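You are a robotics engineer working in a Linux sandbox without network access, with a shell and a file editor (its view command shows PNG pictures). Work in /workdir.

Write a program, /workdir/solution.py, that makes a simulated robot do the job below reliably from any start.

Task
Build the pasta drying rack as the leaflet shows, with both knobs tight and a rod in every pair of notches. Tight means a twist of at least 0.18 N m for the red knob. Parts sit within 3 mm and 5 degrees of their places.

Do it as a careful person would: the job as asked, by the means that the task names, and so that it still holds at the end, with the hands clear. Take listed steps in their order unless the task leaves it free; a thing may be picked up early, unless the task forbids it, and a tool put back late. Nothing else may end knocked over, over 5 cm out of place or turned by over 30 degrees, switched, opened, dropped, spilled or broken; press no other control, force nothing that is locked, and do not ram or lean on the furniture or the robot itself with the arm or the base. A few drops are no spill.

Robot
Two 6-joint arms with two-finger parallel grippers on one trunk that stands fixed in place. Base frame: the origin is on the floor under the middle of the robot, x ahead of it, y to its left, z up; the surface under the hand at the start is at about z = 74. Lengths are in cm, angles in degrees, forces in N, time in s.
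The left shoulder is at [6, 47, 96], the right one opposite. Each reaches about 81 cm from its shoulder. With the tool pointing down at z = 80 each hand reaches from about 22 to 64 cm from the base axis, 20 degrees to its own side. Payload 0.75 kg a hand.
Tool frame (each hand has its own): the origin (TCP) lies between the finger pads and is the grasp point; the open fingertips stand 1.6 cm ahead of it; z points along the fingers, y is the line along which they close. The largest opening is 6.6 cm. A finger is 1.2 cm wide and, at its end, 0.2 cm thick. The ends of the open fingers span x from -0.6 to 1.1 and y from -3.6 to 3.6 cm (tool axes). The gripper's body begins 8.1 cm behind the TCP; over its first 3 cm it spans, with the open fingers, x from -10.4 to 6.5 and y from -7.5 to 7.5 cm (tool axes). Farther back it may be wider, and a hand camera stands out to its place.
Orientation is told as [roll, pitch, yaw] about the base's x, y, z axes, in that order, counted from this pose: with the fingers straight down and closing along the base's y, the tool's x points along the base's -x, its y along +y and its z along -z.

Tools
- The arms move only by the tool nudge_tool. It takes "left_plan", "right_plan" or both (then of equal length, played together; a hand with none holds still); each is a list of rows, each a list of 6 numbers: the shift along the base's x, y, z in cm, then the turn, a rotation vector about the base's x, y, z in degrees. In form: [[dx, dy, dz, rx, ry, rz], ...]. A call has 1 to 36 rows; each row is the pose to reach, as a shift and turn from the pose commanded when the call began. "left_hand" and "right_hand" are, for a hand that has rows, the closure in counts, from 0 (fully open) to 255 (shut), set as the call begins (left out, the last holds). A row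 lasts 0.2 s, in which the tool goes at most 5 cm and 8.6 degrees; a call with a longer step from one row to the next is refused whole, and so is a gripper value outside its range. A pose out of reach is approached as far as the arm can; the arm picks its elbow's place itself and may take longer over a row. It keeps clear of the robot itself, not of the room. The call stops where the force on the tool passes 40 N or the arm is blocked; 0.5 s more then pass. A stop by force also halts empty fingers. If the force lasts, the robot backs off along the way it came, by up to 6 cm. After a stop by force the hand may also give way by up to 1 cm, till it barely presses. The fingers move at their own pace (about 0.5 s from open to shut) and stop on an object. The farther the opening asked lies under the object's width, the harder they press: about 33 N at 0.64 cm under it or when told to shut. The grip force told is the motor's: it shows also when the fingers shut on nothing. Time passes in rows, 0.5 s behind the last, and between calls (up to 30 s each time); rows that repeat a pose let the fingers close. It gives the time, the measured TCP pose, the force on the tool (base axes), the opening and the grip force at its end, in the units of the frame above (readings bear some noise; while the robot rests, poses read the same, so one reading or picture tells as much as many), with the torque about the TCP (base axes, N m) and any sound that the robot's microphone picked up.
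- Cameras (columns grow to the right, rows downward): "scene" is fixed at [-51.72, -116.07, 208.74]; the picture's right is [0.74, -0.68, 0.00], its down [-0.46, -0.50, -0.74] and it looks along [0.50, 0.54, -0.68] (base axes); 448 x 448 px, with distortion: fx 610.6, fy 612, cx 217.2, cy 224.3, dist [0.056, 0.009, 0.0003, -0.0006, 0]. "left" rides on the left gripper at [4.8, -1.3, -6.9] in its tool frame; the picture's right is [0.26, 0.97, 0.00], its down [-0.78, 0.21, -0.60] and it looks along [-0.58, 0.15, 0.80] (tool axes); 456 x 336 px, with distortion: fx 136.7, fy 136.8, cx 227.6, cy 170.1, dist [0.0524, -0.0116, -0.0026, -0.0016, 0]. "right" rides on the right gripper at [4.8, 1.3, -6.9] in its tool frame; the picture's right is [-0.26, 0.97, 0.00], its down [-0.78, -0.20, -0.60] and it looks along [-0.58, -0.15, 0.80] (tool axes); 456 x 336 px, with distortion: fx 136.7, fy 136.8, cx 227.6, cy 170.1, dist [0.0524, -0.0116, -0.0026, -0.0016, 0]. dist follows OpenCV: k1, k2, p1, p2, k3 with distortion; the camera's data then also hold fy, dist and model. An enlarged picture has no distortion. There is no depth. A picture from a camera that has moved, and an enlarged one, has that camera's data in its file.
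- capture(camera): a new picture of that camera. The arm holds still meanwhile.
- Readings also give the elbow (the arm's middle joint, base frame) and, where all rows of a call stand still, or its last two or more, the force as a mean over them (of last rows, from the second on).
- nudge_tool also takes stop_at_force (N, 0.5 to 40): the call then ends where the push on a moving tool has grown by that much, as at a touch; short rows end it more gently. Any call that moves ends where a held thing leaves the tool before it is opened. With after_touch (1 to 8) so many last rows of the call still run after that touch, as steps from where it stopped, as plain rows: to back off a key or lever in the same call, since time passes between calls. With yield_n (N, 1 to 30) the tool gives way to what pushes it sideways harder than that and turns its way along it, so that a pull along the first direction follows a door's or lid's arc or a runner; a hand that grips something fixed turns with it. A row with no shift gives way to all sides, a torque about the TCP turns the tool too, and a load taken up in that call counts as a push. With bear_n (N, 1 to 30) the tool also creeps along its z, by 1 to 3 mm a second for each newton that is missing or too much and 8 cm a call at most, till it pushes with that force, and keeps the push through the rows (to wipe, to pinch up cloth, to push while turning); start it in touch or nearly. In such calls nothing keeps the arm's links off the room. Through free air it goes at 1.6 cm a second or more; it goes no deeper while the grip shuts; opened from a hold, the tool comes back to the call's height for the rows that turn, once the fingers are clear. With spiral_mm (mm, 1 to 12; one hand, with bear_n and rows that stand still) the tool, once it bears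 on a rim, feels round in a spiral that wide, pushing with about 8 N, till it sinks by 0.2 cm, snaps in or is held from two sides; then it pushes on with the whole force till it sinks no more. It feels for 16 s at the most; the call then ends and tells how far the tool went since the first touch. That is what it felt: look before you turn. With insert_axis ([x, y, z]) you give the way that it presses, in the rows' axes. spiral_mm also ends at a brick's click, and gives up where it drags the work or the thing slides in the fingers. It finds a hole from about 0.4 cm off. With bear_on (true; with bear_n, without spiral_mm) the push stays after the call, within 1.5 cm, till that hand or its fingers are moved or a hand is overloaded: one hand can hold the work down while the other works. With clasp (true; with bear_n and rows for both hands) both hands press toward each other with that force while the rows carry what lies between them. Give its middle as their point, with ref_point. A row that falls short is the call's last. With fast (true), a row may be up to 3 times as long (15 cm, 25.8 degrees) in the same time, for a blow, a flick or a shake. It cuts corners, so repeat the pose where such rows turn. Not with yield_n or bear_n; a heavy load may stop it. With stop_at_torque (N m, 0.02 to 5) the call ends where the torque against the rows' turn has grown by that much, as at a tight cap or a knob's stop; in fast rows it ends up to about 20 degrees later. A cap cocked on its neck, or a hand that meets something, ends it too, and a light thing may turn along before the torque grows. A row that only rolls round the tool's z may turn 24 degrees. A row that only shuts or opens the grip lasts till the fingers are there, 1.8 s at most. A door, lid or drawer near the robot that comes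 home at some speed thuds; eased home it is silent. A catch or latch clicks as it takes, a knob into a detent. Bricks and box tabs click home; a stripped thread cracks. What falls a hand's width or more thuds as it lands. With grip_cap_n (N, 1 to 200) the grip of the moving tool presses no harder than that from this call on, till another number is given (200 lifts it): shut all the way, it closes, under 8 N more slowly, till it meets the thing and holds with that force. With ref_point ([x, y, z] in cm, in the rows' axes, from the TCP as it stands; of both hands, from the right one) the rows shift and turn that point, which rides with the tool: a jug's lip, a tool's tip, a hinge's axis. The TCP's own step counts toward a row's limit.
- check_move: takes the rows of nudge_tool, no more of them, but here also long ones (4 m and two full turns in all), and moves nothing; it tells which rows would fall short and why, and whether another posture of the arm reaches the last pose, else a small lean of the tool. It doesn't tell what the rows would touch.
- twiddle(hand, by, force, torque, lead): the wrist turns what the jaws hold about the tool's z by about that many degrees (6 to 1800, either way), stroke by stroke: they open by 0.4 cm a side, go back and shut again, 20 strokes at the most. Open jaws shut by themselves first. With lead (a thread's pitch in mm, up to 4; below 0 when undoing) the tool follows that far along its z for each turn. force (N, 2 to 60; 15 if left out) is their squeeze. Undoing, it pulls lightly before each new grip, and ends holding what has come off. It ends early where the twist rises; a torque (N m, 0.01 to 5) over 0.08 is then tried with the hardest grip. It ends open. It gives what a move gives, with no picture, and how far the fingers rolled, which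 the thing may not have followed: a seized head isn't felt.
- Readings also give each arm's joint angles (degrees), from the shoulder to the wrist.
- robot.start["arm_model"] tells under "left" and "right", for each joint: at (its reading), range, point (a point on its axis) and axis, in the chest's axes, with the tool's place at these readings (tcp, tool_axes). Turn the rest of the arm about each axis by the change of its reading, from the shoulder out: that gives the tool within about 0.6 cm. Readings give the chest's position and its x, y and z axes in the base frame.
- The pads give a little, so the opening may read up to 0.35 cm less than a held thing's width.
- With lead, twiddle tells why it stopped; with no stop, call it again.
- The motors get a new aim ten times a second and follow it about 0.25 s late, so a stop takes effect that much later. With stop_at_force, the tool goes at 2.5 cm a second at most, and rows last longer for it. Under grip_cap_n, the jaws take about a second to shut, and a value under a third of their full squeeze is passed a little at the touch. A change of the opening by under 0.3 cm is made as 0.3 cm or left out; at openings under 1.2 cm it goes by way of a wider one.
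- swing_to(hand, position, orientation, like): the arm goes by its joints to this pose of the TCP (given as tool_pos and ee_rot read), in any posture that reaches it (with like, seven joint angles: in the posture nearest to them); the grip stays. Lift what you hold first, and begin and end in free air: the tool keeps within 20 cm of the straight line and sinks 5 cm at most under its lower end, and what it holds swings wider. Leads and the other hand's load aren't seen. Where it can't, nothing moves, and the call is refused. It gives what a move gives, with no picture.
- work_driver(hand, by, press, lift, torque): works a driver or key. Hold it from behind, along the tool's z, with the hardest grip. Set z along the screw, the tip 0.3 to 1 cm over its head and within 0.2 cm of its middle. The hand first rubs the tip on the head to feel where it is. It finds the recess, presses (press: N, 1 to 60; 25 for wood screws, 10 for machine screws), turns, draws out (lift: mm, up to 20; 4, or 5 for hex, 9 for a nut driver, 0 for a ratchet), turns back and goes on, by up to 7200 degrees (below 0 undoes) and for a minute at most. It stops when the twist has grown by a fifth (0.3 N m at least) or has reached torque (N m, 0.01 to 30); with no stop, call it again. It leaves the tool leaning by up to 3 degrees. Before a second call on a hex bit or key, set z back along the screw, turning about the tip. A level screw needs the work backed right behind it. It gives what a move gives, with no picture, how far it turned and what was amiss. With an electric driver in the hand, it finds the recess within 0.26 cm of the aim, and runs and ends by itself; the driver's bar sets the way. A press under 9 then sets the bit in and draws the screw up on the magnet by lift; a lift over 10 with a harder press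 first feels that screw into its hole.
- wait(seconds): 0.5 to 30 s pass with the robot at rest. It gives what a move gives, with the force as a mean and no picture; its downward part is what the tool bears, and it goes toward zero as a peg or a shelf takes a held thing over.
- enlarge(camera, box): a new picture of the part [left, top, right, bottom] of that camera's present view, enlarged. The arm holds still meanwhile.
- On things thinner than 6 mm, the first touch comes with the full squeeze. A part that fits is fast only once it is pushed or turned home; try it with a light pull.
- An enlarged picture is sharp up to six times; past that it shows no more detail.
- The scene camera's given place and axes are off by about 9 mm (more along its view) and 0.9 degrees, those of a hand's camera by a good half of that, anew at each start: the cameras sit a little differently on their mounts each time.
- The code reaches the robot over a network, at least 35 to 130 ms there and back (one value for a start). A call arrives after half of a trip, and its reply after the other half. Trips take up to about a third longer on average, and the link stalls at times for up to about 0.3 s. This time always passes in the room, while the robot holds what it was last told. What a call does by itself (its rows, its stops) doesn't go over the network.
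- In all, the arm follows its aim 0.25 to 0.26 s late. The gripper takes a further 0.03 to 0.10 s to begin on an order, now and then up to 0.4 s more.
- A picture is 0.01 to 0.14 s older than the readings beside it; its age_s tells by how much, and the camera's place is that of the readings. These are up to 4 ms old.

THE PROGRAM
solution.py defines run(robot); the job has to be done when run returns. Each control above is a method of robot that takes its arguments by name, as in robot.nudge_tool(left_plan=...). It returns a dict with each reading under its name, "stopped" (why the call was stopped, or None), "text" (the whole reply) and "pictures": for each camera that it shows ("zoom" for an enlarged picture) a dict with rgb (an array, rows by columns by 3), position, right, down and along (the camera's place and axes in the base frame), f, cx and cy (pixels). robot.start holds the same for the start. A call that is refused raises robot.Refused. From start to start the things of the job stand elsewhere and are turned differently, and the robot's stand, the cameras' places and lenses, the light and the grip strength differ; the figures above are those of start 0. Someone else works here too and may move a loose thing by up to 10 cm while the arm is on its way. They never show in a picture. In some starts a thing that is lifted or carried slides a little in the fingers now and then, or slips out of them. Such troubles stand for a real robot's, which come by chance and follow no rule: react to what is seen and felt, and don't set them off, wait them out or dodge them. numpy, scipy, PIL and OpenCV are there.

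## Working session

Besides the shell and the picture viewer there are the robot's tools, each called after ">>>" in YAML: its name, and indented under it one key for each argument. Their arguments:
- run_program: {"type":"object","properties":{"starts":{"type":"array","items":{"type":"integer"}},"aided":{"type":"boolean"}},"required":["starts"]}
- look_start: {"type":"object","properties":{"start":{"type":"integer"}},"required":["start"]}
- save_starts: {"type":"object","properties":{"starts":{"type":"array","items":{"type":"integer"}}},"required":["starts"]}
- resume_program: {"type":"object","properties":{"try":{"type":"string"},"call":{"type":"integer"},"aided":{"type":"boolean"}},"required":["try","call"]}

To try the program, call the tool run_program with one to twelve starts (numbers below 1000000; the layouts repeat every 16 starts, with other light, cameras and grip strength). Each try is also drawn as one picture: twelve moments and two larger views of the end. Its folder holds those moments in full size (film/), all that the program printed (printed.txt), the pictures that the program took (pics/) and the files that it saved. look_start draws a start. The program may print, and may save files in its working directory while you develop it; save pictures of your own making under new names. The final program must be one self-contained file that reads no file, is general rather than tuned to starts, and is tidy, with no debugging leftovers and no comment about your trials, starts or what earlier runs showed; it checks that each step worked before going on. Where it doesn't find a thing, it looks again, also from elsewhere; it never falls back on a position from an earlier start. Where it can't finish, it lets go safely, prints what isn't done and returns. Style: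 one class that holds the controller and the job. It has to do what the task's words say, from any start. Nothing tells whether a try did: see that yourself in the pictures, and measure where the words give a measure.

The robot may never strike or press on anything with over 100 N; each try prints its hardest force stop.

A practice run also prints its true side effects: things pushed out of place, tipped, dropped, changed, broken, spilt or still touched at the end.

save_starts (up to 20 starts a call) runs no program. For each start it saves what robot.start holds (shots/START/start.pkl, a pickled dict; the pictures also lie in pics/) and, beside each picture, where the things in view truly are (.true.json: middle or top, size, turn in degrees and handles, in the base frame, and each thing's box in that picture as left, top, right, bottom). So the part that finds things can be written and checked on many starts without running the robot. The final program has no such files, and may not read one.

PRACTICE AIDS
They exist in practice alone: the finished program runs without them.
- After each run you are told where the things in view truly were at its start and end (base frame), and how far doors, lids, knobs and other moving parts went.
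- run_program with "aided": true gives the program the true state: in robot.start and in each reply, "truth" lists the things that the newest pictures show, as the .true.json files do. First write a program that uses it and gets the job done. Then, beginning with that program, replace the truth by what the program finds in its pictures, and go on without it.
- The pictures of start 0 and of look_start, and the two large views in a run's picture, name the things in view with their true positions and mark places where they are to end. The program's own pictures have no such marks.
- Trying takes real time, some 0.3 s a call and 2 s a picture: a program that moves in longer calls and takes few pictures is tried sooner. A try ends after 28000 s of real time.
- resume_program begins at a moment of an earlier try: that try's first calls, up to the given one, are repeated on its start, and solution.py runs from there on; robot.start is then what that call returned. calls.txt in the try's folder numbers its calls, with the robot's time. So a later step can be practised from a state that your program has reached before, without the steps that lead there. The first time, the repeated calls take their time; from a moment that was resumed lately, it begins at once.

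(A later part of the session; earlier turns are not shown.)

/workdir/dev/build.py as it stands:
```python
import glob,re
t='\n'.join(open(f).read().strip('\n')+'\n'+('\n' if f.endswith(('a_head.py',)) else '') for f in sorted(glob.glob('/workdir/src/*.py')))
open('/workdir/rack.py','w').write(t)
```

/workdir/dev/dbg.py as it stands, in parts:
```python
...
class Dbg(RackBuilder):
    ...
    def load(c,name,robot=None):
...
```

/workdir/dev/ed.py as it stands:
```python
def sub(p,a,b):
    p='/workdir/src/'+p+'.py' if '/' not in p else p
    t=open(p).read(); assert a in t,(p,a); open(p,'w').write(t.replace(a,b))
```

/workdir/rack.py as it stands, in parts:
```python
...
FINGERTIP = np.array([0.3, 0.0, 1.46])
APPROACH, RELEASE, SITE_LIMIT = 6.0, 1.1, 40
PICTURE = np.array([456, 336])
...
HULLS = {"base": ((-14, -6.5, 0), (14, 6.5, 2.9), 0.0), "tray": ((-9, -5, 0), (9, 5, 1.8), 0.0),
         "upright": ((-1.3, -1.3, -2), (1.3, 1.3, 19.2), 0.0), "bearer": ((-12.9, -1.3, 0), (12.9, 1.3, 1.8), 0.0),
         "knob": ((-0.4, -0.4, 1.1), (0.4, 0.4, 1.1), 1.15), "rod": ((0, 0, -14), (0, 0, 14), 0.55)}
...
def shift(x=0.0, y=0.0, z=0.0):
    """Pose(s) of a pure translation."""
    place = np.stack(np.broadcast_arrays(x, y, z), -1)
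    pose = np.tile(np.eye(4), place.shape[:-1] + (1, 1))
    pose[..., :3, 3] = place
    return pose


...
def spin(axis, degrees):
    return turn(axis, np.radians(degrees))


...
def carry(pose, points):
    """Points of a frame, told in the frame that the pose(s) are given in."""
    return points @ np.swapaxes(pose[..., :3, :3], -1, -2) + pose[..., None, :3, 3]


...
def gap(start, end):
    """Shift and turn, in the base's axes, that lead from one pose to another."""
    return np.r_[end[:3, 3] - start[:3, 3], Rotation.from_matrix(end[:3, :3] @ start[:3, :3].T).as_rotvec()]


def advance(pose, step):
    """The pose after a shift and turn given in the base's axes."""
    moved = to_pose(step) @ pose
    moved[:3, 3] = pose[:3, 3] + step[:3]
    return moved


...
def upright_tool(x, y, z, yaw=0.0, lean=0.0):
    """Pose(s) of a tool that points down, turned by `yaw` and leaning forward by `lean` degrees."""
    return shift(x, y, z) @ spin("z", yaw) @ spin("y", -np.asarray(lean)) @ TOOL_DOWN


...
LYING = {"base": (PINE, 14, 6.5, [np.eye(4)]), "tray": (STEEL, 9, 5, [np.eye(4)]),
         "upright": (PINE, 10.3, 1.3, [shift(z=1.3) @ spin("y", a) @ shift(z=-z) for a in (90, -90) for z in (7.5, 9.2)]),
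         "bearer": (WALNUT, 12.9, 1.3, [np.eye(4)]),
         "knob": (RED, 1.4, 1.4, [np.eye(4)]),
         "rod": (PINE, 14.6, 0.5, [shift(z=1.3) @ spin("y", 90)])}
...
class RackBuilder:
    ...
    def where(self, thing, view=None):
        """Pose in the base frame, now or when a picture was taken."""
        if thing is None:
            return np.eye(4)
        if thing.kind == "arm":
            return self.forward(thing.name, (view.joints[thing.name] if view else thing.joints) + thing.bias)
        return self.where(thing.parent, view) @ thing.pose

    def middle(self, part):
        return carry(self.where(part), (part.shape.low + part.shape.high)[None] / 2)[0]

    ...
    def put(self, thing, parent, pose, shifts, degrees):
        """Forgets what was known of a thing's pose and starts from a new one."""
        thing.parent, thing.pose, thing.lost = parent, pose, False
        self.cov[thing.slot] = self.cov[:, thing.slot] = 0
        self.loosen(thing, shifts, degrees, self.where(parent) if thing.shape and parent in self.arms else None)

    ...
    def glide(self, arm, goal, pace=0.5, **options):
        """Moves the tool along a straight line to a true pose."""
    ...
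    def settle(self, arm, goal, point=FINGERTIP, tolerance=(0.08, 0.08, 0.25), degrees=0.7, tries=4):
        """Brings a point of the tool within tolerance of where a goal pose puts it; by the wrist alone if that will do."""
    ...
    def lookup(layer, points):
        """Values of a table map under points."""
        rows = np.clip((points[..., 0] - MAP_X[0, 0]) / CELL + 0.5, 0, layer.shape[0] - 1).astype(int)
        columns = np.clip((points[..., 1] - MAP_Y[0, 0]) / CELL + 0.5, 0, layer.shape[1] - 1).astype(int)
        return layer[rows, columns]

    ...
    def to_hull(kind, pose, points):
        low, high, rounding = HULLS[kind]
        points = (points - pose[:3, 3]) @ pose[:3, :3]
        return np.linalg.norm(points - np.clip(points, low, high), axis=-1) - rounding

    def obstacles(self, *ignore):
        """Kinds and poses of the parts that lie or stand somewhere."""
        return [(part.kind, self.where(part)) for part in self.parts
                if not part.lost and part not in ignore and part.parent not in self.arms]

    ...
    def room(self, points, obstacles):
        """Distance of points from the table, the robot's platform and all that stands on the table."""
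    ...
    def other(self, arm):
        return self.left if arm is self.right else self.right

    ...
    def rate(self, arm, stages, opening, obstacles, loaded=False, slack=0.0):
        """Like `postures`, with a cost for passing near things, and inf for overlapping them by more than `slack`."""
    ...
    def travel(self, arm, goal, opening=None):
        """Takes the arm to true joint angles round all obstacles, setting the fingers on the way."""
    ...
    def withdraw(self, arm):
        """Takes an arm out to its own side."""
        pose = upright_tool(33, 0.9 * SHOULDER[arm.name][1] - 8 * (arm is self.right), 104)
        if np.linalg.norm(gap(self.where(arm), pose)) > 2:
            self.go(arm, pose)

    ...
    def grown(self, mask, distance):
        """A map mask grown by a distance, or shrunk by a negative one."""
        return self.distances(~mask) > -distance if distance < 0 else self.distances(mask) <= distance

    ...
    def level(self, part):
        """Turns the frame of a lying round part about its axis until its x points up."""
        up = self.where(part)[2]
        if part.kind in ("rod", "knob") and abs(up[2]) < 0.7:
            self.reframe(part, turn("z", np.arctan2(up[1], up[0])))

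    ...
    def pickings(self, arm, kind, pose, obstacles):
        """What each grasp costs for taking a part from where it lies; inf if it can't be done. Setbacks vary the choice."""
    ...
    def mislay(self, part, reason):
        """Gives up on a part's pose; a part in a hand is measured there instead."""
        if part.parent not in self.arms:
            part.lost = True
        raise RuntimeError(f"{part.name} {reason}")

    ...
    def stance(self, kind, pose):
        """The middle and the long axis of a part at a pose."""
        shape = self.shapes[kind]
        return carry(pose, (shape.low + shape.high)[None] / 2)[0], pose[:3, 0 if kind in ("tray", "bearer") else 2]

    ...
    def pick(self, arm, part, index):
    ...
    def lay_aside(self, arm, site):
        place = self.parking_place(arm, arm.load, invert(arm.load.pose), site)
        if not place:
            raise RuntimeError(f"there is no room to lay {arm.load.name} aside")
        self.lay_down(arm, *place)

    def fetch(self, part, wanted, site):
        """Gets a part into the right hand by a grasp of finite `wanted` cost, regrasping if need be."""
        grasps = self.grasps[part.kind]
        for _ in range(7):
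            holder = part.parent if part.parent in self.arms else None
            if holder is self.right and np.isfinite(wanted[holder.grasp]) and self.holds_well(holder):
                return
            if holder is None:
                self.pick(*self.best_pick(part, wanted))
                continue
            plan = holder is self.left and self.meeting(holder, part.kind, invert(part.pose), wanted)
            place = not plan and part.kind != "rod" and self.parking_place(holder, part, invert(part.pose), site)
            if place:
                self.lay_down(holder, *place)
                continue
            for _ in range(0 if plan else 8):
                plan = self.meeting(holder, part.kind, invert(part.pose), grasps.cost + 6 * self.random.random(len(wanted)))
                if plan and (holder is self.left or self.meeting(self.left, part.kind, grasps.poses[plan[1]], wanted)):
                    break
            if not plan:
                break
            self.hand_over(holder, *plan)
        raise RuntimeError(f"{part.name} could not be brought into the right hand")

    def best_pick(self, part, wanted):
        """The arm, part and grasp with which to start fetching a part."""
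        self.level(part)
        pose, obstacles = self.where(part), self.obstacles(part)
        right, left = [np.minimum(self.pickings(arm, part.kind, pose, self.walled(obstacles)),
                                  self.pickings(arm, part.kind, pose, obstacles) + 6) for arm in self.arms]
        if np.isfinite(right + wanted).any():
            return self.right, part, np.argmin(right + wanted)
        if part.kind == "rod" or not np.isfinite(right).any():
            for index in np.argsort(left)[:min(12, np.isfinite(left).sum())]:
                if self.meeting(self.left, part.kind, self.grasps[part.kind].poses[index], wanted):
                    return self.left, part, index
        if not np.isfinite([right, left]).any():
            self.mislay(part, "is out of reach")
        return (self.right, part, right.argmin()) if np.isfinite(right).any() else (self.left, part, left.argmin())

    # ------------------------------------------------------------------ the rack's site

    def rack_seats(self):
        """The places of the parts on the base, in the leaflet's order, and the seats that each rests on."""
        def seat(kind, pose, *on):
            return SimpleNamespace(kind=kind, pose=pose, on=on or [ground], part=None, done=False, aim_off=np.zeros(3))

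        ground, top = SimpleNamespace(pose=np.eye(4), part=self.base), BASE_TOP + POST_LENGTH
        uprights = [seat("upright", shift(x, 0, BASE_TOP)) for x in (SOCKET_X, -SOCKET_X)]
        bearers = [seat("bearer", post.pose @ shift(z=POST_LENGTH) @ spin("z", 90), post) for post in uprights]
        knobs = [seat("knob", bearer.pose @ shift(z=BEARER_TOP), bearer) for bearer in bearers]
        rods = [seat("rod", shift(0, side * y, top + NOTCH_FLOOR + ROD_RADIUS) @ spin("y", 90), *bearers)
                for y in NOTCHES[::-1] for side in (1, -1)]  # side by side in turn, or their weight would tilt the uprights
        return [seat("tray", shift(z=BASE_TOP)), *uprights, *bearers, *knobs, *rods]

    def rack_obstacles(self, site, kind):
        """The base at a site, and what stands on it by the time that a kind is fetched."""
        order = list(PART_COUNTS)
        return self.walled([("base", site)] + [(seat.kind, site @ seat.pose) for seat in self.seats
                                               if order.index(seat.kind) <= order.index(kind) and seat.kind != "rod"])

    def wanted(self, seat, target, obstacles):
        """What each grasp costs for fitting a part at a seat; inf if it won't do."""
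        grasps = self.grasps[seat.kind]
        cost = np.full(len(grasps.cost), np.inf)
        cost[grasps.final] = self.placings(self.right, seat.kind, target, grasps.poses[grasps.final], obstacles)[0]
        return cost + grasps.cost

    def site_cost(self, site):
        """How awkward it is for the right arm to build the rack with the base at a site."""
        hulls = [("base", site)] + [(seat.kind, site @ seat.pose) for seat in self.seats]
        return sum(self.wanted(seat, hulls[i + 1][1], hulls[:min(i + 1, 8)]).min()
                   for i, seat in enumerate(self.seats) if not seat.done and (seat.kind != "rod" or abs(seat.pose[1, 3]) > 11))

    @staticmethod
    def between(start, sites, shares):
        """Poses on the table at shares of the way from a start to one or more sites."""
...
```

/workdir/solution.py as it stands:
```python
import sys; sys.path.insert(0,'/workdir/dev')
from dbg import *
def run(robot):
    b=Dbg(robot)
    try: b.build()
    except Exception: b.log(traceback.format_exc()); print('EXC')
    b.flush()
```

View /tmp/m.png

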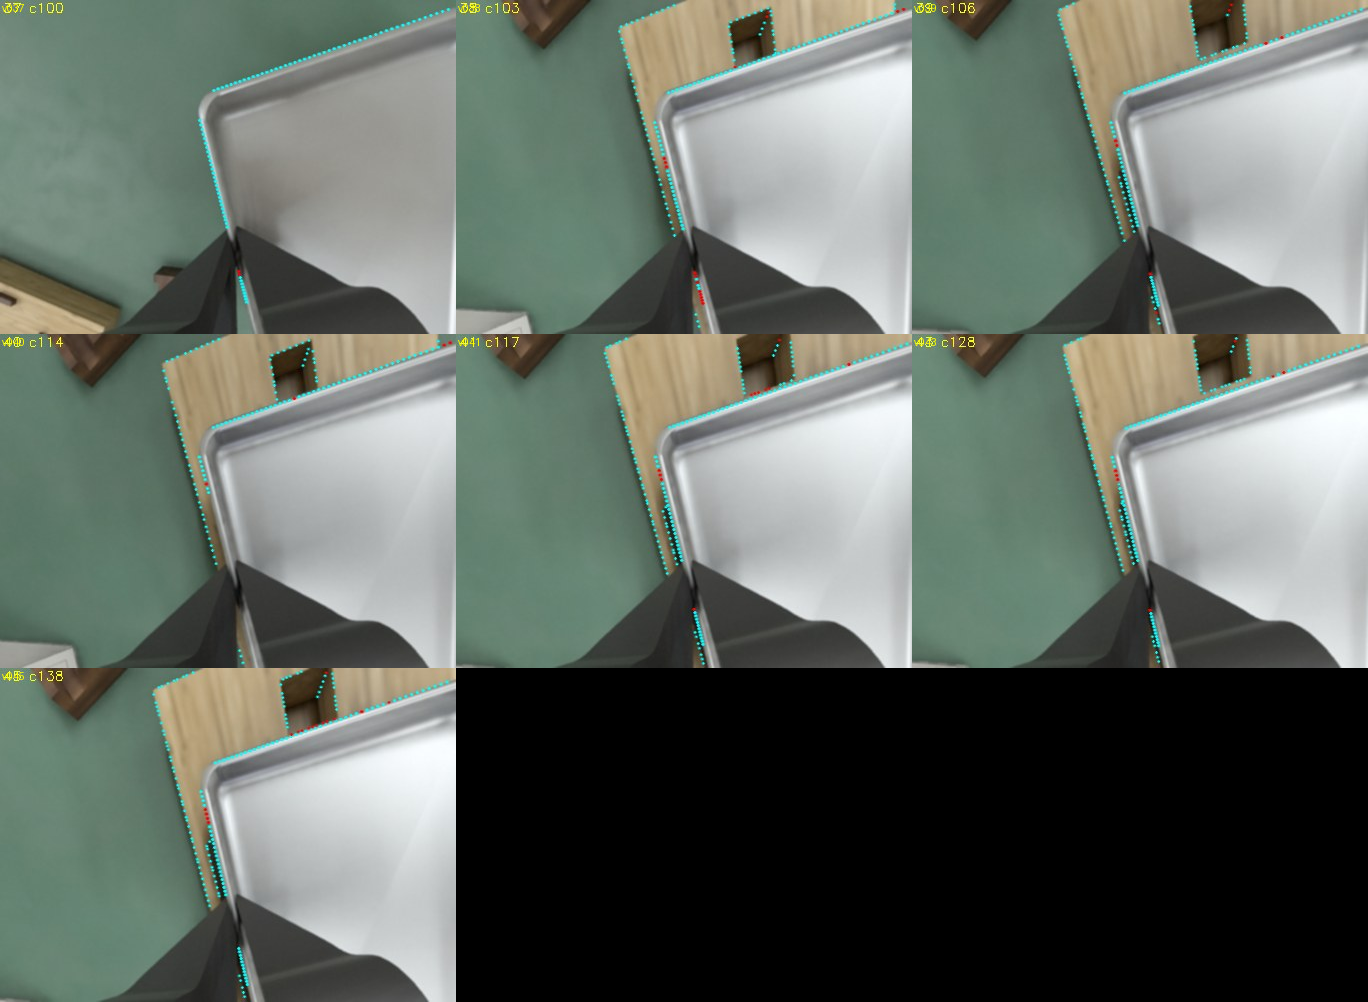

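```bash
cd /workdir/runs; cat 03[3-8]*/log.txt | grep SETBACK | sed -E "s/.*Error\(.//; s/.\) \[/ [/; s/ [0-9]+ / /; s/'//g" | cut -c1-150 | sort | uniq -c | sort -rn | head -50; for k in tray upright bearer rod; do echo $k $(cat 03[5-8]*/log.txt | grep -c "LOWERED $k True") $(cat 03[5-8]*/log.txt | grep -c "LOWERED $k False"); done;  cat 03[5-8]*/log.txt | grep THREAD | awk '{print $4}' | sort | uniq -c; grep 'LOWERED tray' 03[3-8]*/log.txt | cut -c1-140; cat ../dev/res.sh
```

```text
      7 upright is out of reach [assemble, fill, fetch, best_pick, mislay]
      6 upright could not be brought into the right hand [assemble, fill, fetch]
      6 rod is out of reach [assemble, fill, fetch, best_pick, mislay]
      3 rod is not where it was [assemble, fill, fetch, pick, close_on, mislay]
      2 upright slipped out of the right hand [assemble, prepare_site, park, pick, raise_by, glide, drive, play, drop]
      2 upright slipped out of the right hand [assemble, fill, fetch, pick, raise_by, glide, drive, play, drop]
      2 tray is not where it was [assemble, fill, fetch, pick, close_on, mislay]
      2 knob does not show in the right hand [assemble, fill, fetch, pick, in_hand]
      2 base is not where it was [assemble, fill, fit_part, look_at_seat]
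      1 upright slipped out of the right hand [assemble, fill, fit_part, travel, drive, play, drop]
      1 upright slipped out of the right hand [assemble, fill, fit_part, lower_into, push, play, drop]
      1 upright is not where it was [assemble, prepare_site, park, pick, close_on, mislay]
      1 upright has slid in the fingers [assemble, fill, fit_part, look_at_seat]
      1 tray does not go in [assemble, fill, fit_part]
      1 tray cant be fitted as it is held [assemble, fill, fit_part]
      1 rod slipped out of the left hand [assemble, fill, fetch, hand_over, travel, drive, play, drop]
      1 rod could not be gripped [assemble, fill, fetch, pick, close_on, mislay]
      1 knob is not where it was [assemble, fill, fetch, pick, close_on, mislay]
      1 knob has slid in the fingers [assemble, fill, fit_part, start_thread, line_up, look_at_seat]
      1 bearer slipped out of the right hand [recover, withdraw, go, travel, drive, play, drop]
      1 bearer seems not to sit [assemble, fill]
      1 bearer does not show in the right hand [assemble, prepare_site, park, pick, in_hand]
      1 base could not be gripped [assemble, prepare_site, slide_base, close_on, mislay]
tray 19 10
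upright 33 9
bearer 33 0
rod 128 1
      2 False
     32 True
035_start28/log.txt:[131 149s] LOWERED tray False [ 0.18  0.05  0.52  0.27 -0.56 -0.07] radial [ 0.05 -0.18]
035_start28/log.txt:[140 157s] LOWERED tray True [ 0.03  0.04  0.13  0.22 -0.31 -0.21] radial [ 0.04 -0.03]
035_start29/log.txt:[141 158s] LOWERED tray True [ 0.02  0.09 -0.1   0.01  0.05  0.22] radial [ 0.07 -0.06]
035_start30/log.txt:[94 112s] LOWERED tray True [ 0.13  0.06  0.02  0.27 -0.46 -0.42] radial [0.07 0.13]
035_start30/log.txt:[202 242s] LOWERED tray True [ 0.14 -0.12  0.    0.   -0.47 -0.07] radial [-0.17 -0.08]
035_start31/log.txt:[138 180s] LOWERED tray True [ 0.03  0.01 -0.03  0.15  0.05 -0.18] radial [0.02 0.02]
035_start32/log.txt:[121 154s] LOWERED tray False [ 0.33  0.05  0.51  0.4  -0.71 -0.06] radial [-0.14 -0.31]
035_start32/log.txt:[130 162s] LOWERED tray False [ 0.25  0.02  0.51  0.17 -0.67  0.  ] radial [-0.11 -0.23]
035_start32/log.txt:[140 170s] LOWERED tray True [ 0.11  0.01  0.05  0.11 -0.26  0.09] radial [-0.05 -0.1 ]
035_start34/log.txt:[147 162s] LOWERED tray True [0.1  0.02 0.13 0.23 0.03 0.17] radial [-0.01 -0.11]
036_start33/log.txt:[109 132s] LOWERED tray True [ 0.04 -0.04 -0.02 -0.06 -0.26  0.2 ] radial [-0.06 -0.02]
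036_start35/log.txt:[106 145s] LOWERED tray True [ 0.04 -0.11 -0.11 -0.34 -0.07  0.09] radial [-0.11  0.03]
036_start36/log.txt:[91 111s] LOWERED tray True [ 0.08  0.   -0.13  0.39 -0.1  -0.13] radial [0.06 0.06]
036_start37/log.txt:[169 207s] LOWERED tray False [ 0.18  0.06  0.43  0.13 -0.56 -0.08] radial [-0.07 -0.18]
036_start37/log.txt:[179 215s] LOWERED tray False [ 0.21 -0.04  0.47  0.12 -0.56  0.09] radial [-0.17 -0.13]
036_start37/log.txt:[189 223s] LOWERED tray True [ 0.11  0.01 -0.02 -0.4  -0.61  0.13] radial [-0.07 -0.09]
036_start38/log.txt:[131 150s] LOWERED tray True [ 0.04 -0.01 -0.15 -0.01 -0.39 -0.16] radial [-0.03 -0.02]
036_start39/log.txt:[92 116s] LOWERED tray True [ 0.03  0.06  0.04  0.08 -0.26 -0.2 ] radial [ 0.03 -0.06]
038_start41/log.txt:[111 136s] LOWERED tray False [ 0.34  0.06  0.49  0.08 -0.71  0.3 ] radial [-0.21 -0.27]
038_start41/log.txt:[122 145s] LOWERED tray False [ 0.13  0.16  0.54  0.2  -0.61  0.38] radial [ 0.01 -0.21]
038_start41/log.txt:[132 154s] LOWERED tray False [ 0.26 -0.04  0.64 -0.13 -0.25  0.34] radial [-0.22 -0.14]
038_start41/log.txt:[143 163s] LOWERED tray False [ 0.06  0.    0.54  0.08 -0.27  0.35] radial [-0.04 -0.04]
038_start41/log.txt:[212 244s] LOWERED tray True [ 0.07  0.16  0.09  0.19 -0.2   0.07] radial [ 0.09 -0.15]
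038_start42/log.txt:[134 155s] LOWERED tray False [ 0.23  0.15  0.43  0.32 -0.49 -0.05] radial [ 0.01 -0.28]
038_start42/log.txt:[145 164s] LOWERED tray True [ 0.07 -0.    0.01 -0.26 -0.2   0.11] radial [-0.04 -0.06]
038_start43/log.txt:[151 186s] LOWERED tray True [ 0.04  0.15  0.08  0.24 -0.06 -0.16] radial [ 0.13 -0.09]
038_start44/log.txt:[152 181s] LOWERED tray True [ 0.06 -0.06  0.02 -0.29 -0.26 -0.25] radial [-0.06 -0.06]
038_start45/log.txt:[137 145s] LOWERED tray True [ 0.16  0.06 -0.06  0.06 -0.67  0.04] radial [-0.02 -0.17]
038_start46/log.txt:[92 113s] LOWERED tray True [ 0.02  0.1  -0.25  0.18  0.06 -0.57] radial [-0.04  0.09]
#!/bin/bash
# res.sh RUN pkl [steps]: solution.py that resumes from a dump
cat > /workdir/solution.py <<EOT
import sys; sys.path.insert(0,'/workdir/dev')
from dbg import *
def run(robot):
    b=Dbg.load('/workdir/runs/$1/$2',robot)
    try: b.carry_on(${3:-[b.assemble]})
    except Exception: b.log(traceback.format_exc()); print('EXC')
    b.flush()
EOT
grep "DUMP $2" /workdir/runs/$1/log.txt
```

```bash
cd /workdir/runs; grep -l 'rod [0-9] is out of reach' 03[3-8]*/log.txt; grep 'LOWERED upright' 03[68]*/log.txt | cut -c1-140; cat ../dev/mock.py; cat ../dev/ed.py; ls 038_start44/*.pkl
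```

```text
035_start31/log.txt
035_start34/log.txt
036_start33/log.txt:[138 168s] LOWERED upright True [ 0.37  0.01 -0.82  0.9   1.17 -0.48] radial [0.32 0.07]
036_start33/log.txt:[170 208s] LOWERED upright True [ 0.4  -0.01 -0.4  -0.03  0.33  0.05] radial [0.39 0.04]
036_start35/log.txt:[129 172s] LOWERED upright False [ 0.82  0.16  2.03  0.3  -1.11 -0.03] radial [0.87 0.02]
036_start35/log.txt:[139 182s] LOWERED upright True [ 0.45  0.13 -0.08  0.27 -0.39 -0.24] radial [0.48 0.06]
036_start35/log.txt:[167 219s] LOWERED upright False [ 0.5   0.13  1.96  0.14 -0.73 -0.35] radial [0.54 0.05]
036_start35/log.txt:[180 232s] LOWERED upright True [ 0.4   0.17 -0.08  0.39  0.08 -0.76] radial [0.42 0.12]
036_start36/log.txt:[155 193s] LOWERED upright True [ 0.17  0.12 -0.04 -0.15  0.12 -0.57] radial [0.19 0.07]
036_start36/log.txt:[182 228s] LOWERED upright False [ 0.71  0.27  1.85  0.5  -1.    0.15] radial [0.79 0.08]
036_start36/log.txt:[194 239s] LOWERED upright False [ 0.91  0.35  1.83  0.55 -1.07 -0.25] radial [1.01 0.13]
036_start36/log.txt:[207 251s] LOWERED upright True [ 0.21  0.07 -0.12  0.05  0.02 -0.25] radial [0.22 0.01]
036_start37/log.txt:[214 250s] LOWERED upright True [ 0.33  0.05  0.04  0.1  -0.09 -0.12] radial [0.34 0.  ]
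036_start37/log.txt:[241 287s] LOWERED upright True [ 0.32  0.12 -0.02  0.26 -0.05 -0.44] radial [0.34 0.08]
036_start38/log.txt:[161 183s] LOWERED upright True [ 0.45  0.15  0.14  0.03 -0.36  0.03] radial [0.47 0.12]
036_start38/log.txt:[186 215s] LOWERED upright True [ 0.32  0.15 -0.08  0.65 -0.04 -0.22] radial [0.33 0.15]
036_start39/log.txt:[117 149s] LOWERED upright False [ 0.58  0.34  1.75  0.52 -0.67  0.16] radial [0.54 0.45]
036_start39/log.txt:[129 160s] LOWERED upright False [ 0.56 -0.12  1.74 -0.32 -0.51 -0.27] radial [ 0.59 -0.06]
036_start39/log.txt:[142 172s] LOWERED upright True [ 0.26  0.02 -0.08  0.24 -0.05 -0.23] radial [0.26 0.07]
036_start39/log.txt:[172 205s] LOWERED upright True [ 0.38 -0.03 -0.26  0.14  0.5  -0.12] radial [0.36 0.02]
038_start41/log.txt:[235 270s] LOWERED upright True [ 0.27  0.18  0.01  0.65  0.42 -0.59] radial [0.27 0.18]
038_start41/log.txt:[262 301s] LOWERED upright True [ 0.46  0.15  0.01  0.27 -0.3  -0.29] radial [0.48 0.12]
038_start42/log.txt:[167 189s] LOWERED upright True [ 0.34  0.04  0.02 -0.01 -0.45  0.25] radial [0.36 0.06]
038_start42/log.txt:[192 220s] LOWERED upright True [ 0.28  0.1  -0.02  0.27  0.02 -0.1 ] radial [0.27 0.12]
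038_start43/log.txt:[174 212s] LOWERED upright False [ 0.54  0.    1.85  0.23 -1.04 -0.07] radial [0.55 0.17]
038_start43/log.txt:[191 228s] LOWERED upright False [ 0.07 -0.06  1.66  1.68 13.27 -0.59] radial [-0.37 -0.11]
038_start43/log.txt:[254 307s] LOWERED upright True [ 0.34 -0.04  0.05  0.47 -0.47 -0.22] radial [0.35 0.07]
038_start43/log.txt:[281 340s] LOWERED upright True [ 0.21  0.05  0.05  0.09 -0.05 -0.07] radial [0.19 0.1 ]
038_start45/log.txt:[270 302s] LOWERED upright True [ 0.35  0.05 -0.19 -0.02 -0.08  0.17] radial [0.35 0.09]
038_start45/log.txt:[296 334s] LOWERED upright True [ 0.46  0.06  0.05  0.16 -0.09 -0.27] radial [0.45 0.11]
038_start46/log.txt:[116 139s] LOWERED upright True [ 0.39  0.26 -0.06  0.05 -0.25 -0.47] radial [0.47 0.08]
038_start46/log.txt:[144 173s] LOWERED upright True [ 0.23  0.13 -0.   -0.08  0.22 -0.17] radial [0.25 0.03]
from dbg import *
class Mock(Dbg):
    grip=0; rows=0
    def call(s,tool,**k): s.n+=1; return {'stopped':'x','text':''}
    def play(s,arm,aims,**o):
        s.n+=1; s.t+=0.5+0.2*len(aims); s.last={a.name+'_wrist_force':0 for a in s.arms}
        c=o.get(arm.name+'_hand')
        if c is not None: arm.opening=s.grip if c==255 else 6.6*(1-c/255)
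        q=aims[-1]-arm.lag-arm.trim
        for _ in range(3): j=q-s.sag(arm,q if _==0 else j)
        arm.twist=0
        if c is not None: arm.gripping=c==255
        if c is None or len(aims)>1: arm.joints=j
        arm.aim=aims[-1]; return True
    def close_on(s,arm,part,index): s.grip=s.grasps[part.kind].width[index]; super().close_on(arm,part,index)
    def photograph(s,arm,points=None): s.npic+=1; s.n+=1
    def measure(s,v,t): return True
    def follow(s,v,m): return [True]*len(m)
    def engaged(s,seat): return True
    def start_thread(s,seat): s.line_up(seat); return True
    def tighten(s,seat): s.roll(s.right,160,23); seat.part.pose=seat.part.pose@shift(z=-0.5)
    def dump(s,*a,**k): pass
if __name__=='__main__':
    Dbg.__init__(Mock.__new__(Mock),SimpleNamespace(start=pickle.load(open('/workdir/shots/0/start.pkl','rb'))))
    for d in sys.argv[1:]:
        os.chdir('/workdir/runs/'+d); b=Mock.load('stock.pkl'); b.logf=open('mock.txt','w'); t=time.time(); b.t=0
        try:
            b.assemble()
            r='ok'
        except Exception: r=traceback.format_exc()[-400:]
        L=open('mock.txt').read()
        print(d,r,f'cpu {time.time()-t:.0f}s sim {b.t:.0f}s calls {b.n} pics {b.npic} grasps',L.count('GRASP'),'lays',L.count('LAY'),'slides',L.count('SLIDE'),flush=True)
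def sub(p,a,b):
    p='/workdir/src/'+p+'.py' if '/' not in p else p
    t=open(p).read(); assert a in t,(p,a); open(p,'w').write(t.replace(a,b))
038_start44/f00.pkl
038_start44/f01.pkl
038_start44/set165.pkl
038_start44/set193.pkl
038_start44/set219.pkl
038_start44/set245.pkl
038_start44/set271.pkl
038_start44/set297.pkl
038_start44/set32.pkl
038_start44/set323.pkl
038_start44/set349.pkl
038_start44/stock.pkl
038_start44/stock193.pkl
038_start44/stock219.pkl
038_start44/stock245.pkl
038_start44/stock271.pkl
038_start44/stock297.pkl
038_start44/stock323.pkl
038_start44/stock349.pkl
038_start44/stock55.pkl
038_start44/views.pkl
```

```bash
cd /workdir/runs; for r in 035_start31 035_start34; do echo == $r; grep -E 'SETBACK|GRASP.* rod|FILLED|INSPECTED' $r/log.txt | cut -c1-150 | grep -B3 -A3 'out of reach'; done; cd ..; cat src/e_state.py src/b_init.py
```

```text
== 035_start31
[658 882s] GRASP left rod 2 468
[668 895s] GRASP right rod 2 58
[689 921s] FILLED rod 2 0.15 [-0.06  0.06  0.06  0.26  0.23  0.01]
[689 921s] SETBACK RuntimeError('rod 3 is out of reach') ['assemble', 'fill', 'fetch', 'best_pick', 'mislay']
[715 956s] INSPECTED 14 lost ['rod 3']
[716 962s] GRASP left rod 3 91
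[726 979s] GRASP right rod 3 49
== 035_start34
[724 922s] GRASP left rod 5 127
[734 932s] GRASP right rod 5 10
[758 961s] FILLED rod 5 0.10 [ 0.03  0.09  0.01 -0.13  0.03 -0.03]
[758 961s] SETBACK RuntimeError('rod 8 is out of reach') ['assemble', 'fill', 'fetch', 'best_pick', 'mislay']
[784 995s] INSPECTED 14 lost ['rod 8']
[784 995s] SETBACK RuntimeError('rod 8 is out of reach') ['assemble', 'fill', 'fetch', 'best_pick', 'mislay']
[810 1033s] INSPECTED 14 lost ['rod 8']
[810 1033s] SETBACK RuntimeError('rod 8 is out of reach') ['assemble', 'fill', 'fetch', 'best_pick', 'mislay']
[836 1070s] INSPECTED 14 lost ['rod 8']
[836 1070s] SETBACK RuntimeError('rod 8 is out of reach') ['assemble', 'fill', 'fetch', 'best_pick', 'mislay']
[862 1107s] INSPECTED 14 lost ['rod 8']
[862 1107s] SETBACK RuntimeError('rod 8 is out of reach') ['assemble', 'fill', 'fetch', 'best_pick', 'mislay']
[888 1145s] INSPECTED 14 lost ['rod 8']
[889 1152s] GRASP left rod 8 91
[899 1161s] GRASP right rod 8 46
    # ------------------------------------------------------------------ what is known: the Kalman filter

    def add(self, name, kind):
        """A thing with six unknowns: an arm's joint offsets, or else its pose on its parent."""
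        size = len(self.cov)
        self.cov = np.pad(self.cov, (0, 6))
        self.things.append(SimpleNamespace(name=name, kind=kind, shape=self.shapes.get(kind), parent=None, pose=np.eye(4),
                                           slot=slice(size, size + 6), seat=None, lost=kind in self.shapes, fallen=False, spot=None))
        return self.things[-1]

    def where(self, thing, view=None):
        """Pose in the base frame, now or when a picture was taken."""
        if thing is None:
            return np.eye(4)
        if thing.kind == "arm":
            return self.forward(thing.name, (view.joints[thing.name] if view else thing.joints) + thing.bias)
        return self.where(thing.parent, view) @ thing.pose

    def middle(self, part):
        return carry(self.where(part), (part.shape.low + part.shape.high)[None] / 2)[0]

    def relation(self, thing, frame, view=None):
        """Pose of a thing in another's frame, and its derivative by all unknowns."""
        pose, slope = self.where(thing, view), np.zeros((6, len(self.cov)))
        for link, sign in ((thing, 1), (frame, -1)):
            while link:
                if link.kind == "arm":
                    joints = (view.joints[link.name] if view else link.joints) + link.bias
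                    slope[:, link.slot] += sign * self.joint_twists(link.name, joints, pose)
                else:
                    slope[:, link.slot] += sign * adjoint(invert(pose) @ self.where(link, view))
                link = link.parent
        return invert(self.where(frame, view)) @ pose, slope

    def loosen(self, thing, shifts, degrees, frame=None):
        """Allows for a thing having moved, along and about the axes of a frame (or the base's, at its middle)."""
        pose = self.where(thing)
        if frame is None:
            frame = shift(*self.middle(thing)) if thing.shape else pose
        lever = adjoint(invert(pose) @ frame)
        self.cov[thing.slot, thing.slot] += lever @ variance(shifts, degrees) @ lever.T

    def put(self, thing, parent, pose, shifts, degrees):
        """Forgets what was known of a thing's pose and starts from a new one."""
        thing.parent, thing.pose, thing.lost = parent, pose, False
        self.cov[thing.slot] = self.cov[:, thing.slot] = 0
        self.loosen(thing, shifts, degrees, self.where(parent) if thing.shape and parent in self.arms else None)

    def attach(self, thing, parent):
        """From now on the thing rides on another parent; None is the table."""
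        change = np.eye(len(self.cov))
        thing.pose, change[thing.slot] = self.relation(thing, parent)
        thing.parent, self.cov = parent, change @ self.cov @ change.T

    def correct(self, thing, frame, seen, information, gradient=0, view=None):
        """Iterated Kalman update from a measured pose of a thing in another's frame."""
        applied = np.zeros(len(self.cov))
        for _ in range(2):
            pose, slope = self.relation(thing, frame, view)
            spread = self.cov @ slope.T
            gain = spread @ np.linalg.inv(np.eye(6) + information @ slope @ spread)
            step = gain @ (information @ (to_twist(invert(pose) @ seen) + slope @ applied) + gradient) - applied
            applied += step
            for each in self.things:
                if each.kind == "arm":
                    each.bias = each.bias + step[each.slot]
                else:
                    each.pose = each.pose @ to_pose(step[each.slot])
        self.cov = self.cov - gain @ information @ spread.T
        self.cov = (self.cov + self.cov.T) / 2

    # ------------------------------------------------------------------ looking

    def photograph(self, arm, points=None):
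        """An enlarged picture of the given points, or else of all that lies ahead of the fingers."""
        low, high = np.array([78, 0]), np.array([378, 220])
        if points is not None:
            pixels = self.project(arm.lens, carry(invert(self.where(arm.camera)), points))
            low, high = np.clip([pixels.min(0) - 8, pixels.max(0) + 8], 0, PICTURE)
        size = np.clip(((high - low) / PICTURE).max(), 1 / 5, 1) * PICTURE
        corner = np.clip((low + high - size) / 2, 0, PICTURE - size)
        picture = self.call("enlarge", camera=arm.name, box=[int(v) for v in (*corner, *(corner + size))])["pictures"]["zoom"]
        image = cv2.GaussianBlur(picture["rgb"].astype(np.float32), (0, 0), 0.6)
        tints = self.tints(image)
        tints = tints[np.abs(tints - arm.usual_green)[:, :2].max(1) < 0.1]
        if len(tints) > 2000:
            arm.green = np.median(tints, 0)
        return SimpleNamespace(arm=arm, image=image, green=arm.green, focal=picture["f"], size=np.array(image.shape[1::-1]),
                               centre=np.array([picture["cx"], picture["cy"]]),
                               joints={each.name: each.joints for each in self.arms})

    def scene(self, view, things):
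        """Shapes of things with their poses in a picture's camera."""
        back = invert(self.where(view.arm.camera, view))
        return [(thing.shape, back @ self.where(thing, view)) for thing in things if thing.shape and not thing.lost]

    def sight(self, view, thing):
        """Fits a thing in a picture near where it is expected; None if it doesn't show there."""
        guess, slope = self.relation(thing, view.arm.camera, view)
        own = adjoint(shift(*(thing.shape.low + thing.shape.high) / 2))
        noise = own @ variance(0.012, 0.08) @ own.T
        if view.arm not in (thing, thing.parent):
            lever = adjoint(invert(guess) @ invert(view.arm.camera.pose))
            noise += lever @ variance(0.025, 0.08) @ lever.T
        others = self.scene(view, [each for each in self.things if each is not thing])
        fit = self.fit(view, thing.shape, guess, slope @ self.cov @ slope.T + 4 * noise, others)
        if fit:
            damping = np.linalg.inv(np.eye(6) + fit.information @ noise)
            fit.information, fit.gradient = damping @ fit.information, damping @ fit.gradient
        return fit

    def measure(self, view, thing):
        """Updates a thing's pose from a picture. Tells whether it was there, or None if it was out of sight."""
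        return self.accept(view, thing, self.sight(view, thing))

    def accept(self, view, thing, fit):
        if fit and fit.quality > 0.42:
            self.correct(thing, view.arm.camera, fit.pose, fit.information, fit.gradient, view)
        return fit and fit.quality > 0.42

    def follow(self, view, moves):
        """Measures things that may have moved by about so much, or now and then by much more. `moves` are for `loosen`."""
        known, best = self.cov, None
        for scale in (1, 5, 15):
            self.cov = known.copy()
            for thing, shifts, degrees, frame in moves:
                self.loosen(thing, np.multiply(shifts, scale), np.multiply(degrees, scale), frame)
            fits = [self.sight(view, move[0]) for move in moves]
            ratings = [fit.quality + 0.5 * min(fit.weakest, 0.5) for fit in fits if fit]
            rating = sum(ratings) - 0.05 * np.log(scale) * len(ratings) ** 0.5
            if best is None or rating > best[0]:
                best = rating, fits, self.cov
            if min(ratings, default=1) > 0.92:
                break
        self.cov = best[2]
        return [self.accept(view, moves[0][0], best[1][0])] + [self.measure(view, move[0]) for move in moves[1:]]

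    def track(self, view, thing, shifts, degrees, frame=None):
        return self.follow(view, [(thing, shifts, degrees, frame)])[0]
class RackBuilder:
    """Finds the parts, plans and drives both arms, and does the job."""

    def __init__(self, robot):
        self.robot = robot
        self.random = np.random.default_rng(1)
        self.shapes = self.part_shapes()
        self.grasps = self.part_grasps()
        self.things, self.cov = [], np.zeros((0, 0))
        self.right, self.left = self.arms = [self.add(name, "arm") for name in HANDS]
        for arm in self.arms:
            arm.bias, arm.lag, arm.load = np.zeros(6), np.zeros(6), None
            self.cov[arm.slot, arm.slot] = np.diag(np.radians([0.7, 0.3, 0.3, 2.2, 2.2, 2.2]) ** 2)
        self.note(robot.start)
        for arm in self.arms:
            picture = robot.start["pictures"][arm.name]
            axes = Rotation.from_matrix(np.column_stack([picture[key] for key in ("right", "down", "along")]))
            place = to_pose(np.r_[picture["position"], axes.as_rotvec()])
            tints = self.tints(picture["rgb"][20:170, 100:356])
            arm.green = arm.usual_green = np.median(tints[tints[:, 0] < np.percentile(tints[:, 0], 40)], 0)
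            arm.lens = SimpleNamespace(focal=picture["f"], centre=np.array([picture["cx"], picture["cy"]]))
            arm.camera = self.add(f"{arm.name} camera", "camera")
            self.put(arm.camera, arm, invert(self.where(arm)) @ place, 0.4, 0.6)
        self.parts = [self.add(f"{kind} {i + 1}", kind) for kind, count in PART_COUNTS.items() for i in range(count)]
        self.base = self.parts[0]
        self.seats = self.rack_seats()
        self.table, self.to_leaflet, self.to_rest = None, np.full(MAP_X.shape, 99.0), np.full(MAP_X.shape, 99.0)
        self.reserved = np.zeros(MAP_X.shape, bool)
        self.stalls = 0
```

```bash
cd /workdir/dev; cp ../rack.py /tmp/rack_038.py; cat > /tmp/e.py <<'E'
from ed import sub
sub('i_grasp','''            if holder is None:
                self.pick(*self.best_pick(part, wanted))
                continue
''','''            if holder is None:
                self.pick(*self.best_pick(part, wanted))
                continue
''')
sub('i_grasp','''        if not np.isfinite([right, left]).any():
            self.mislay(part, "is out of reach")
        return (self.right, part, right.argmin()) if np.isfinite(right).any() else (self.left, part, left.argmin())''',
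'''        if not np.isfinite([right, left]).any():
            self.shove(part)
        return (self.right, part, right.argmin()) if np.isfinite(right).any() else (self.left, part, left.argmin())

    def shoves(self, part):
        """Yields ways to push a part to where it can be gripped: cost, arm, joints, and the tool's first and last pose."""
        pose, others = self.where(part), self.obstacles(part)
        (middle, axis), (low, high, rounding) = self.stance(part.kind, pose), HULLS[part.kind]
        outline = carry(pose, np.stack(np.meshgrid(*np.linspace(low, high, 9).T), -1).reshape(-1, 3))
        leeway = min(self.room(outline * (1, 1, 0) + (0, 0, middle[2]), others).min(), rounding + 0.5) - 0.4
        flips, leans = np.mgrid[0:181:180, -40:41:20].reshape(2, -1)
        for yaw in np.degrees(np.arctan2(axis[1], axis[0])) + np.arange(0, 360, 30 if part.kind == "knob" else 90):
            way = spin("z", yaw)[:3, 0]
            behind = middle - np.arange(0, 20, 0.2)[:, None] * way
            start = behind[np.argmax(self.to_hull(part.kind, pose, behind) > 2.2)] - (0, 0, 0.3)
            tools = upright_tool(*start, yaw + flips, leans) @ shift(*-FINGERTIP)
            for length in range(2, 21, 2):
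                points = outline * (1, 1, 0) + (0, 0, middle[2]) + length * way
                if self.room(points, others).min() < leeway or not self.lookup(self.grown(self.table, -2), points).all():
                    break
                spare = shift(*(length - 2) * way) @ pose
                if any(np.isfinite(self.pickings(arm, part.kind, spare, others)).any() for arm in self.arms):
                    ends = shift(*(length + 1.2) * way) @ tools
                    for arm in self.arms:
                        joints, cost = self.rate(arm, [tools @ shift(z=-APPROACH), tools, ends], FORK, self.obstacles(), slack=0.4)
                        cost += self.rate(arm, [(tools + ends) / 2, ends], FORK, others, slack=0.9)[1] + np.abs(leans) / 20
                        best = cost.argmin()
                        yield cost[best] + length / 2, arm, joints[0, best], tools[best], ends[best]
                    break

    def shove(self, part):
        """Pushes a hemmed-in part free, with the fingers as a fork. It has to be looked for after that."""
        plans = [plan for plan in self.shoves(part) if np.isfinite(plan[0])]
        if not plans:
            self.mislay(part, "is out of reach")
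        _, arm, joints, start, end = min(plans, key=lambda plan: plan[0] + self.stalls * self.random.random())
        if arm.load:
            self.lay_aside(arm, self.where(self.base))
        self.withdraw(self.other(arm))
        self.travel(arm, joints, FORK)
        self.settle(arm, start, tolerance=(0.2, 0.2, 0.2), degrees=2, tries=3)
        self.glide(arm, end, 0.25, free=False)
        self.glide(arm, advance(end, gap(end, start) / np.linalg.norm(gap(end, start))) @ shift(z=-APPROACH))
        self.mislay(part, "had to be pushed free")''')
sub('a_head','APPROACH, RELEASE, SITE_LIMIT = 6.0, 1.1, 40','APPROACH, RELEASE, FORK, SITE_LIMIT = 6.0, 1.1, 0.8, 40')
E
PYTHONPATH=.:$PYTHONPATH python3 /tmp/e.py; python3 build.py; cat > /tmp/t.py <<'E'
from dbg import *
import os
os.chdir('/workdir/runs/038_start44')
b=Dbg.load('set193.pkl'); b.logf=open('/dev/null','w')
for p in b.parts: p.lost=False
for p in b.parts[2:4]:
    t=time.time()
    for c,arm,j,s,e in b.shoves(p): print(p.name,round(c,1),arm.name,s[:3,3],e[:3,3],s[:3,2])
    print(time.time()-t)
E
PYTHONPATH=.:$PYTHONPATH python3 /tmp/t.py
```

```text
upright 1 3.4 right [ 36.58 -55.71  76.46] [ 43.76 -56.26  76.46] [ 0.  0. -1.]
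upright 1 inf left [ 37.45 -55.78  75.93] [ 44.63 -56.33  75.93] [-0.64  0.05 -0.77]
upright 1 inf right [ 49.26 -59.12  75.93] [ 49.65 -53.94  75.93] [-0.05 -0.64 -0.77]
upright 1 inf left [ 49.26 -59.12  75.93] [ 49.65 -53.94  75.93] [-0.05 -0.64 -0.77]
upright 1 7.7 right [ 62.51 -57.7   76.46] [ 49.34 -56.69  76.46] [ 0.  0. -1.]
upright 1 inf left [ 61.04 -57.58  75.93] [ 47.88 -56.58  75.93] [ 0.64 -0.05 -0.77]
0.13343381881713867
upright 2 2.7 right [ 58.57 -61.89  76.62] [ 53.4  -61.27  76.62] [ 0.  0. -1.]
upright 2 inf left [ 57.11 -61.72  76.09] [ 51.95 -61.09  76.09] [ 0.64 -0.08 -0.77]
0.03383779525756836
```

```bash
cd /workdir/dev; cat > /tmp/t.py <<'E'
from dbg import *
import os,collections
rng=np.random.default_rng(0); C=collections.Counter(); bad=[]
for run in ['038_start41','038_start42','038_start45','036_start33','038_start46']:
  for f,kind in (('f00','tray'),('f01','upright'),('f03','bearer'),('f05','knob'),('f09','rod')):
    os.chdir('/workdir/runs/'+run)
    b=Dbg.load(f+'.pkl'); b.logf=open('/dev/null','w')
    p=[x for x in b.parts if x.kind==kind and not x.seat and not x.lost][0]
    others=b.obstacles(p); low,high,r=HULLS[kind]
    pts=np.stack(np.meshgrid(*np.linspace(low,high,15).T),-1).reshape(-1,3); pts=np.unique(pts,axis=0)
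    n=0
    for it in range(4000):
        lie=LYING[kind][3][0] if kind!='rod' else shift(z=.73)@spin('y',90)
        pose=shift(rng.uniform(26,62),rng.uniform(-62,10 if kind!='rod' else 50),74)@spin('z',rng.uniform(0,360))@lie
        P=carry(pose,pts); P[:,2]=74.9
        d=min([b.to_hull(k,o,P).min() for k,o in others]+[b.lookup(b.to_rest,P).min(),b.lookup(b.to_leaflet,P).min()])-r
        if not(0.02<d<1.2) or not b.lookup(b.table,P).all() or P[:,0].min()<18: continue
        b.put(p,None,pose,0.1,1); b.level(p); n+=1
        ok=any(np.isfinite(b.pickings(a,kind,b.where(p),others)).any() for a in b.arms)
        if ok: C[kind,'grasp']+=1
        else:
            s=any(np.isfinite(x[0]) for x in b.shoves(p)); C[kind,'shove' if s else 'stuck']+=1
            if not s: bad.append((run,f,kind,b.middle(p).round(1),b.middle(b.base).round(1)))
        if n>=40: break
for k in sorted(C): print(k,C[k])
for x in bad: print(x)
E
time PYTHONPATH=.:$PYTHONPATH python3 /tmp/t.py
```

```text
Traceback (most recent call last):
  File "/tmp/t.py", line 8, in <module>
    p=[x for x in b.parts if x.kind==kind and not x.seat and not x.lost][0]
      ~~~~~~~~~~~~~~~~~~~~~~~~~~~~~~~~~~~~~~~~~~~~~~~~~~~~~~~~~~~~~~~~~~^^^
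IndexError: list index out of range

real	0m22.340s
user	0m22.229s
sys	0m0.078s
```

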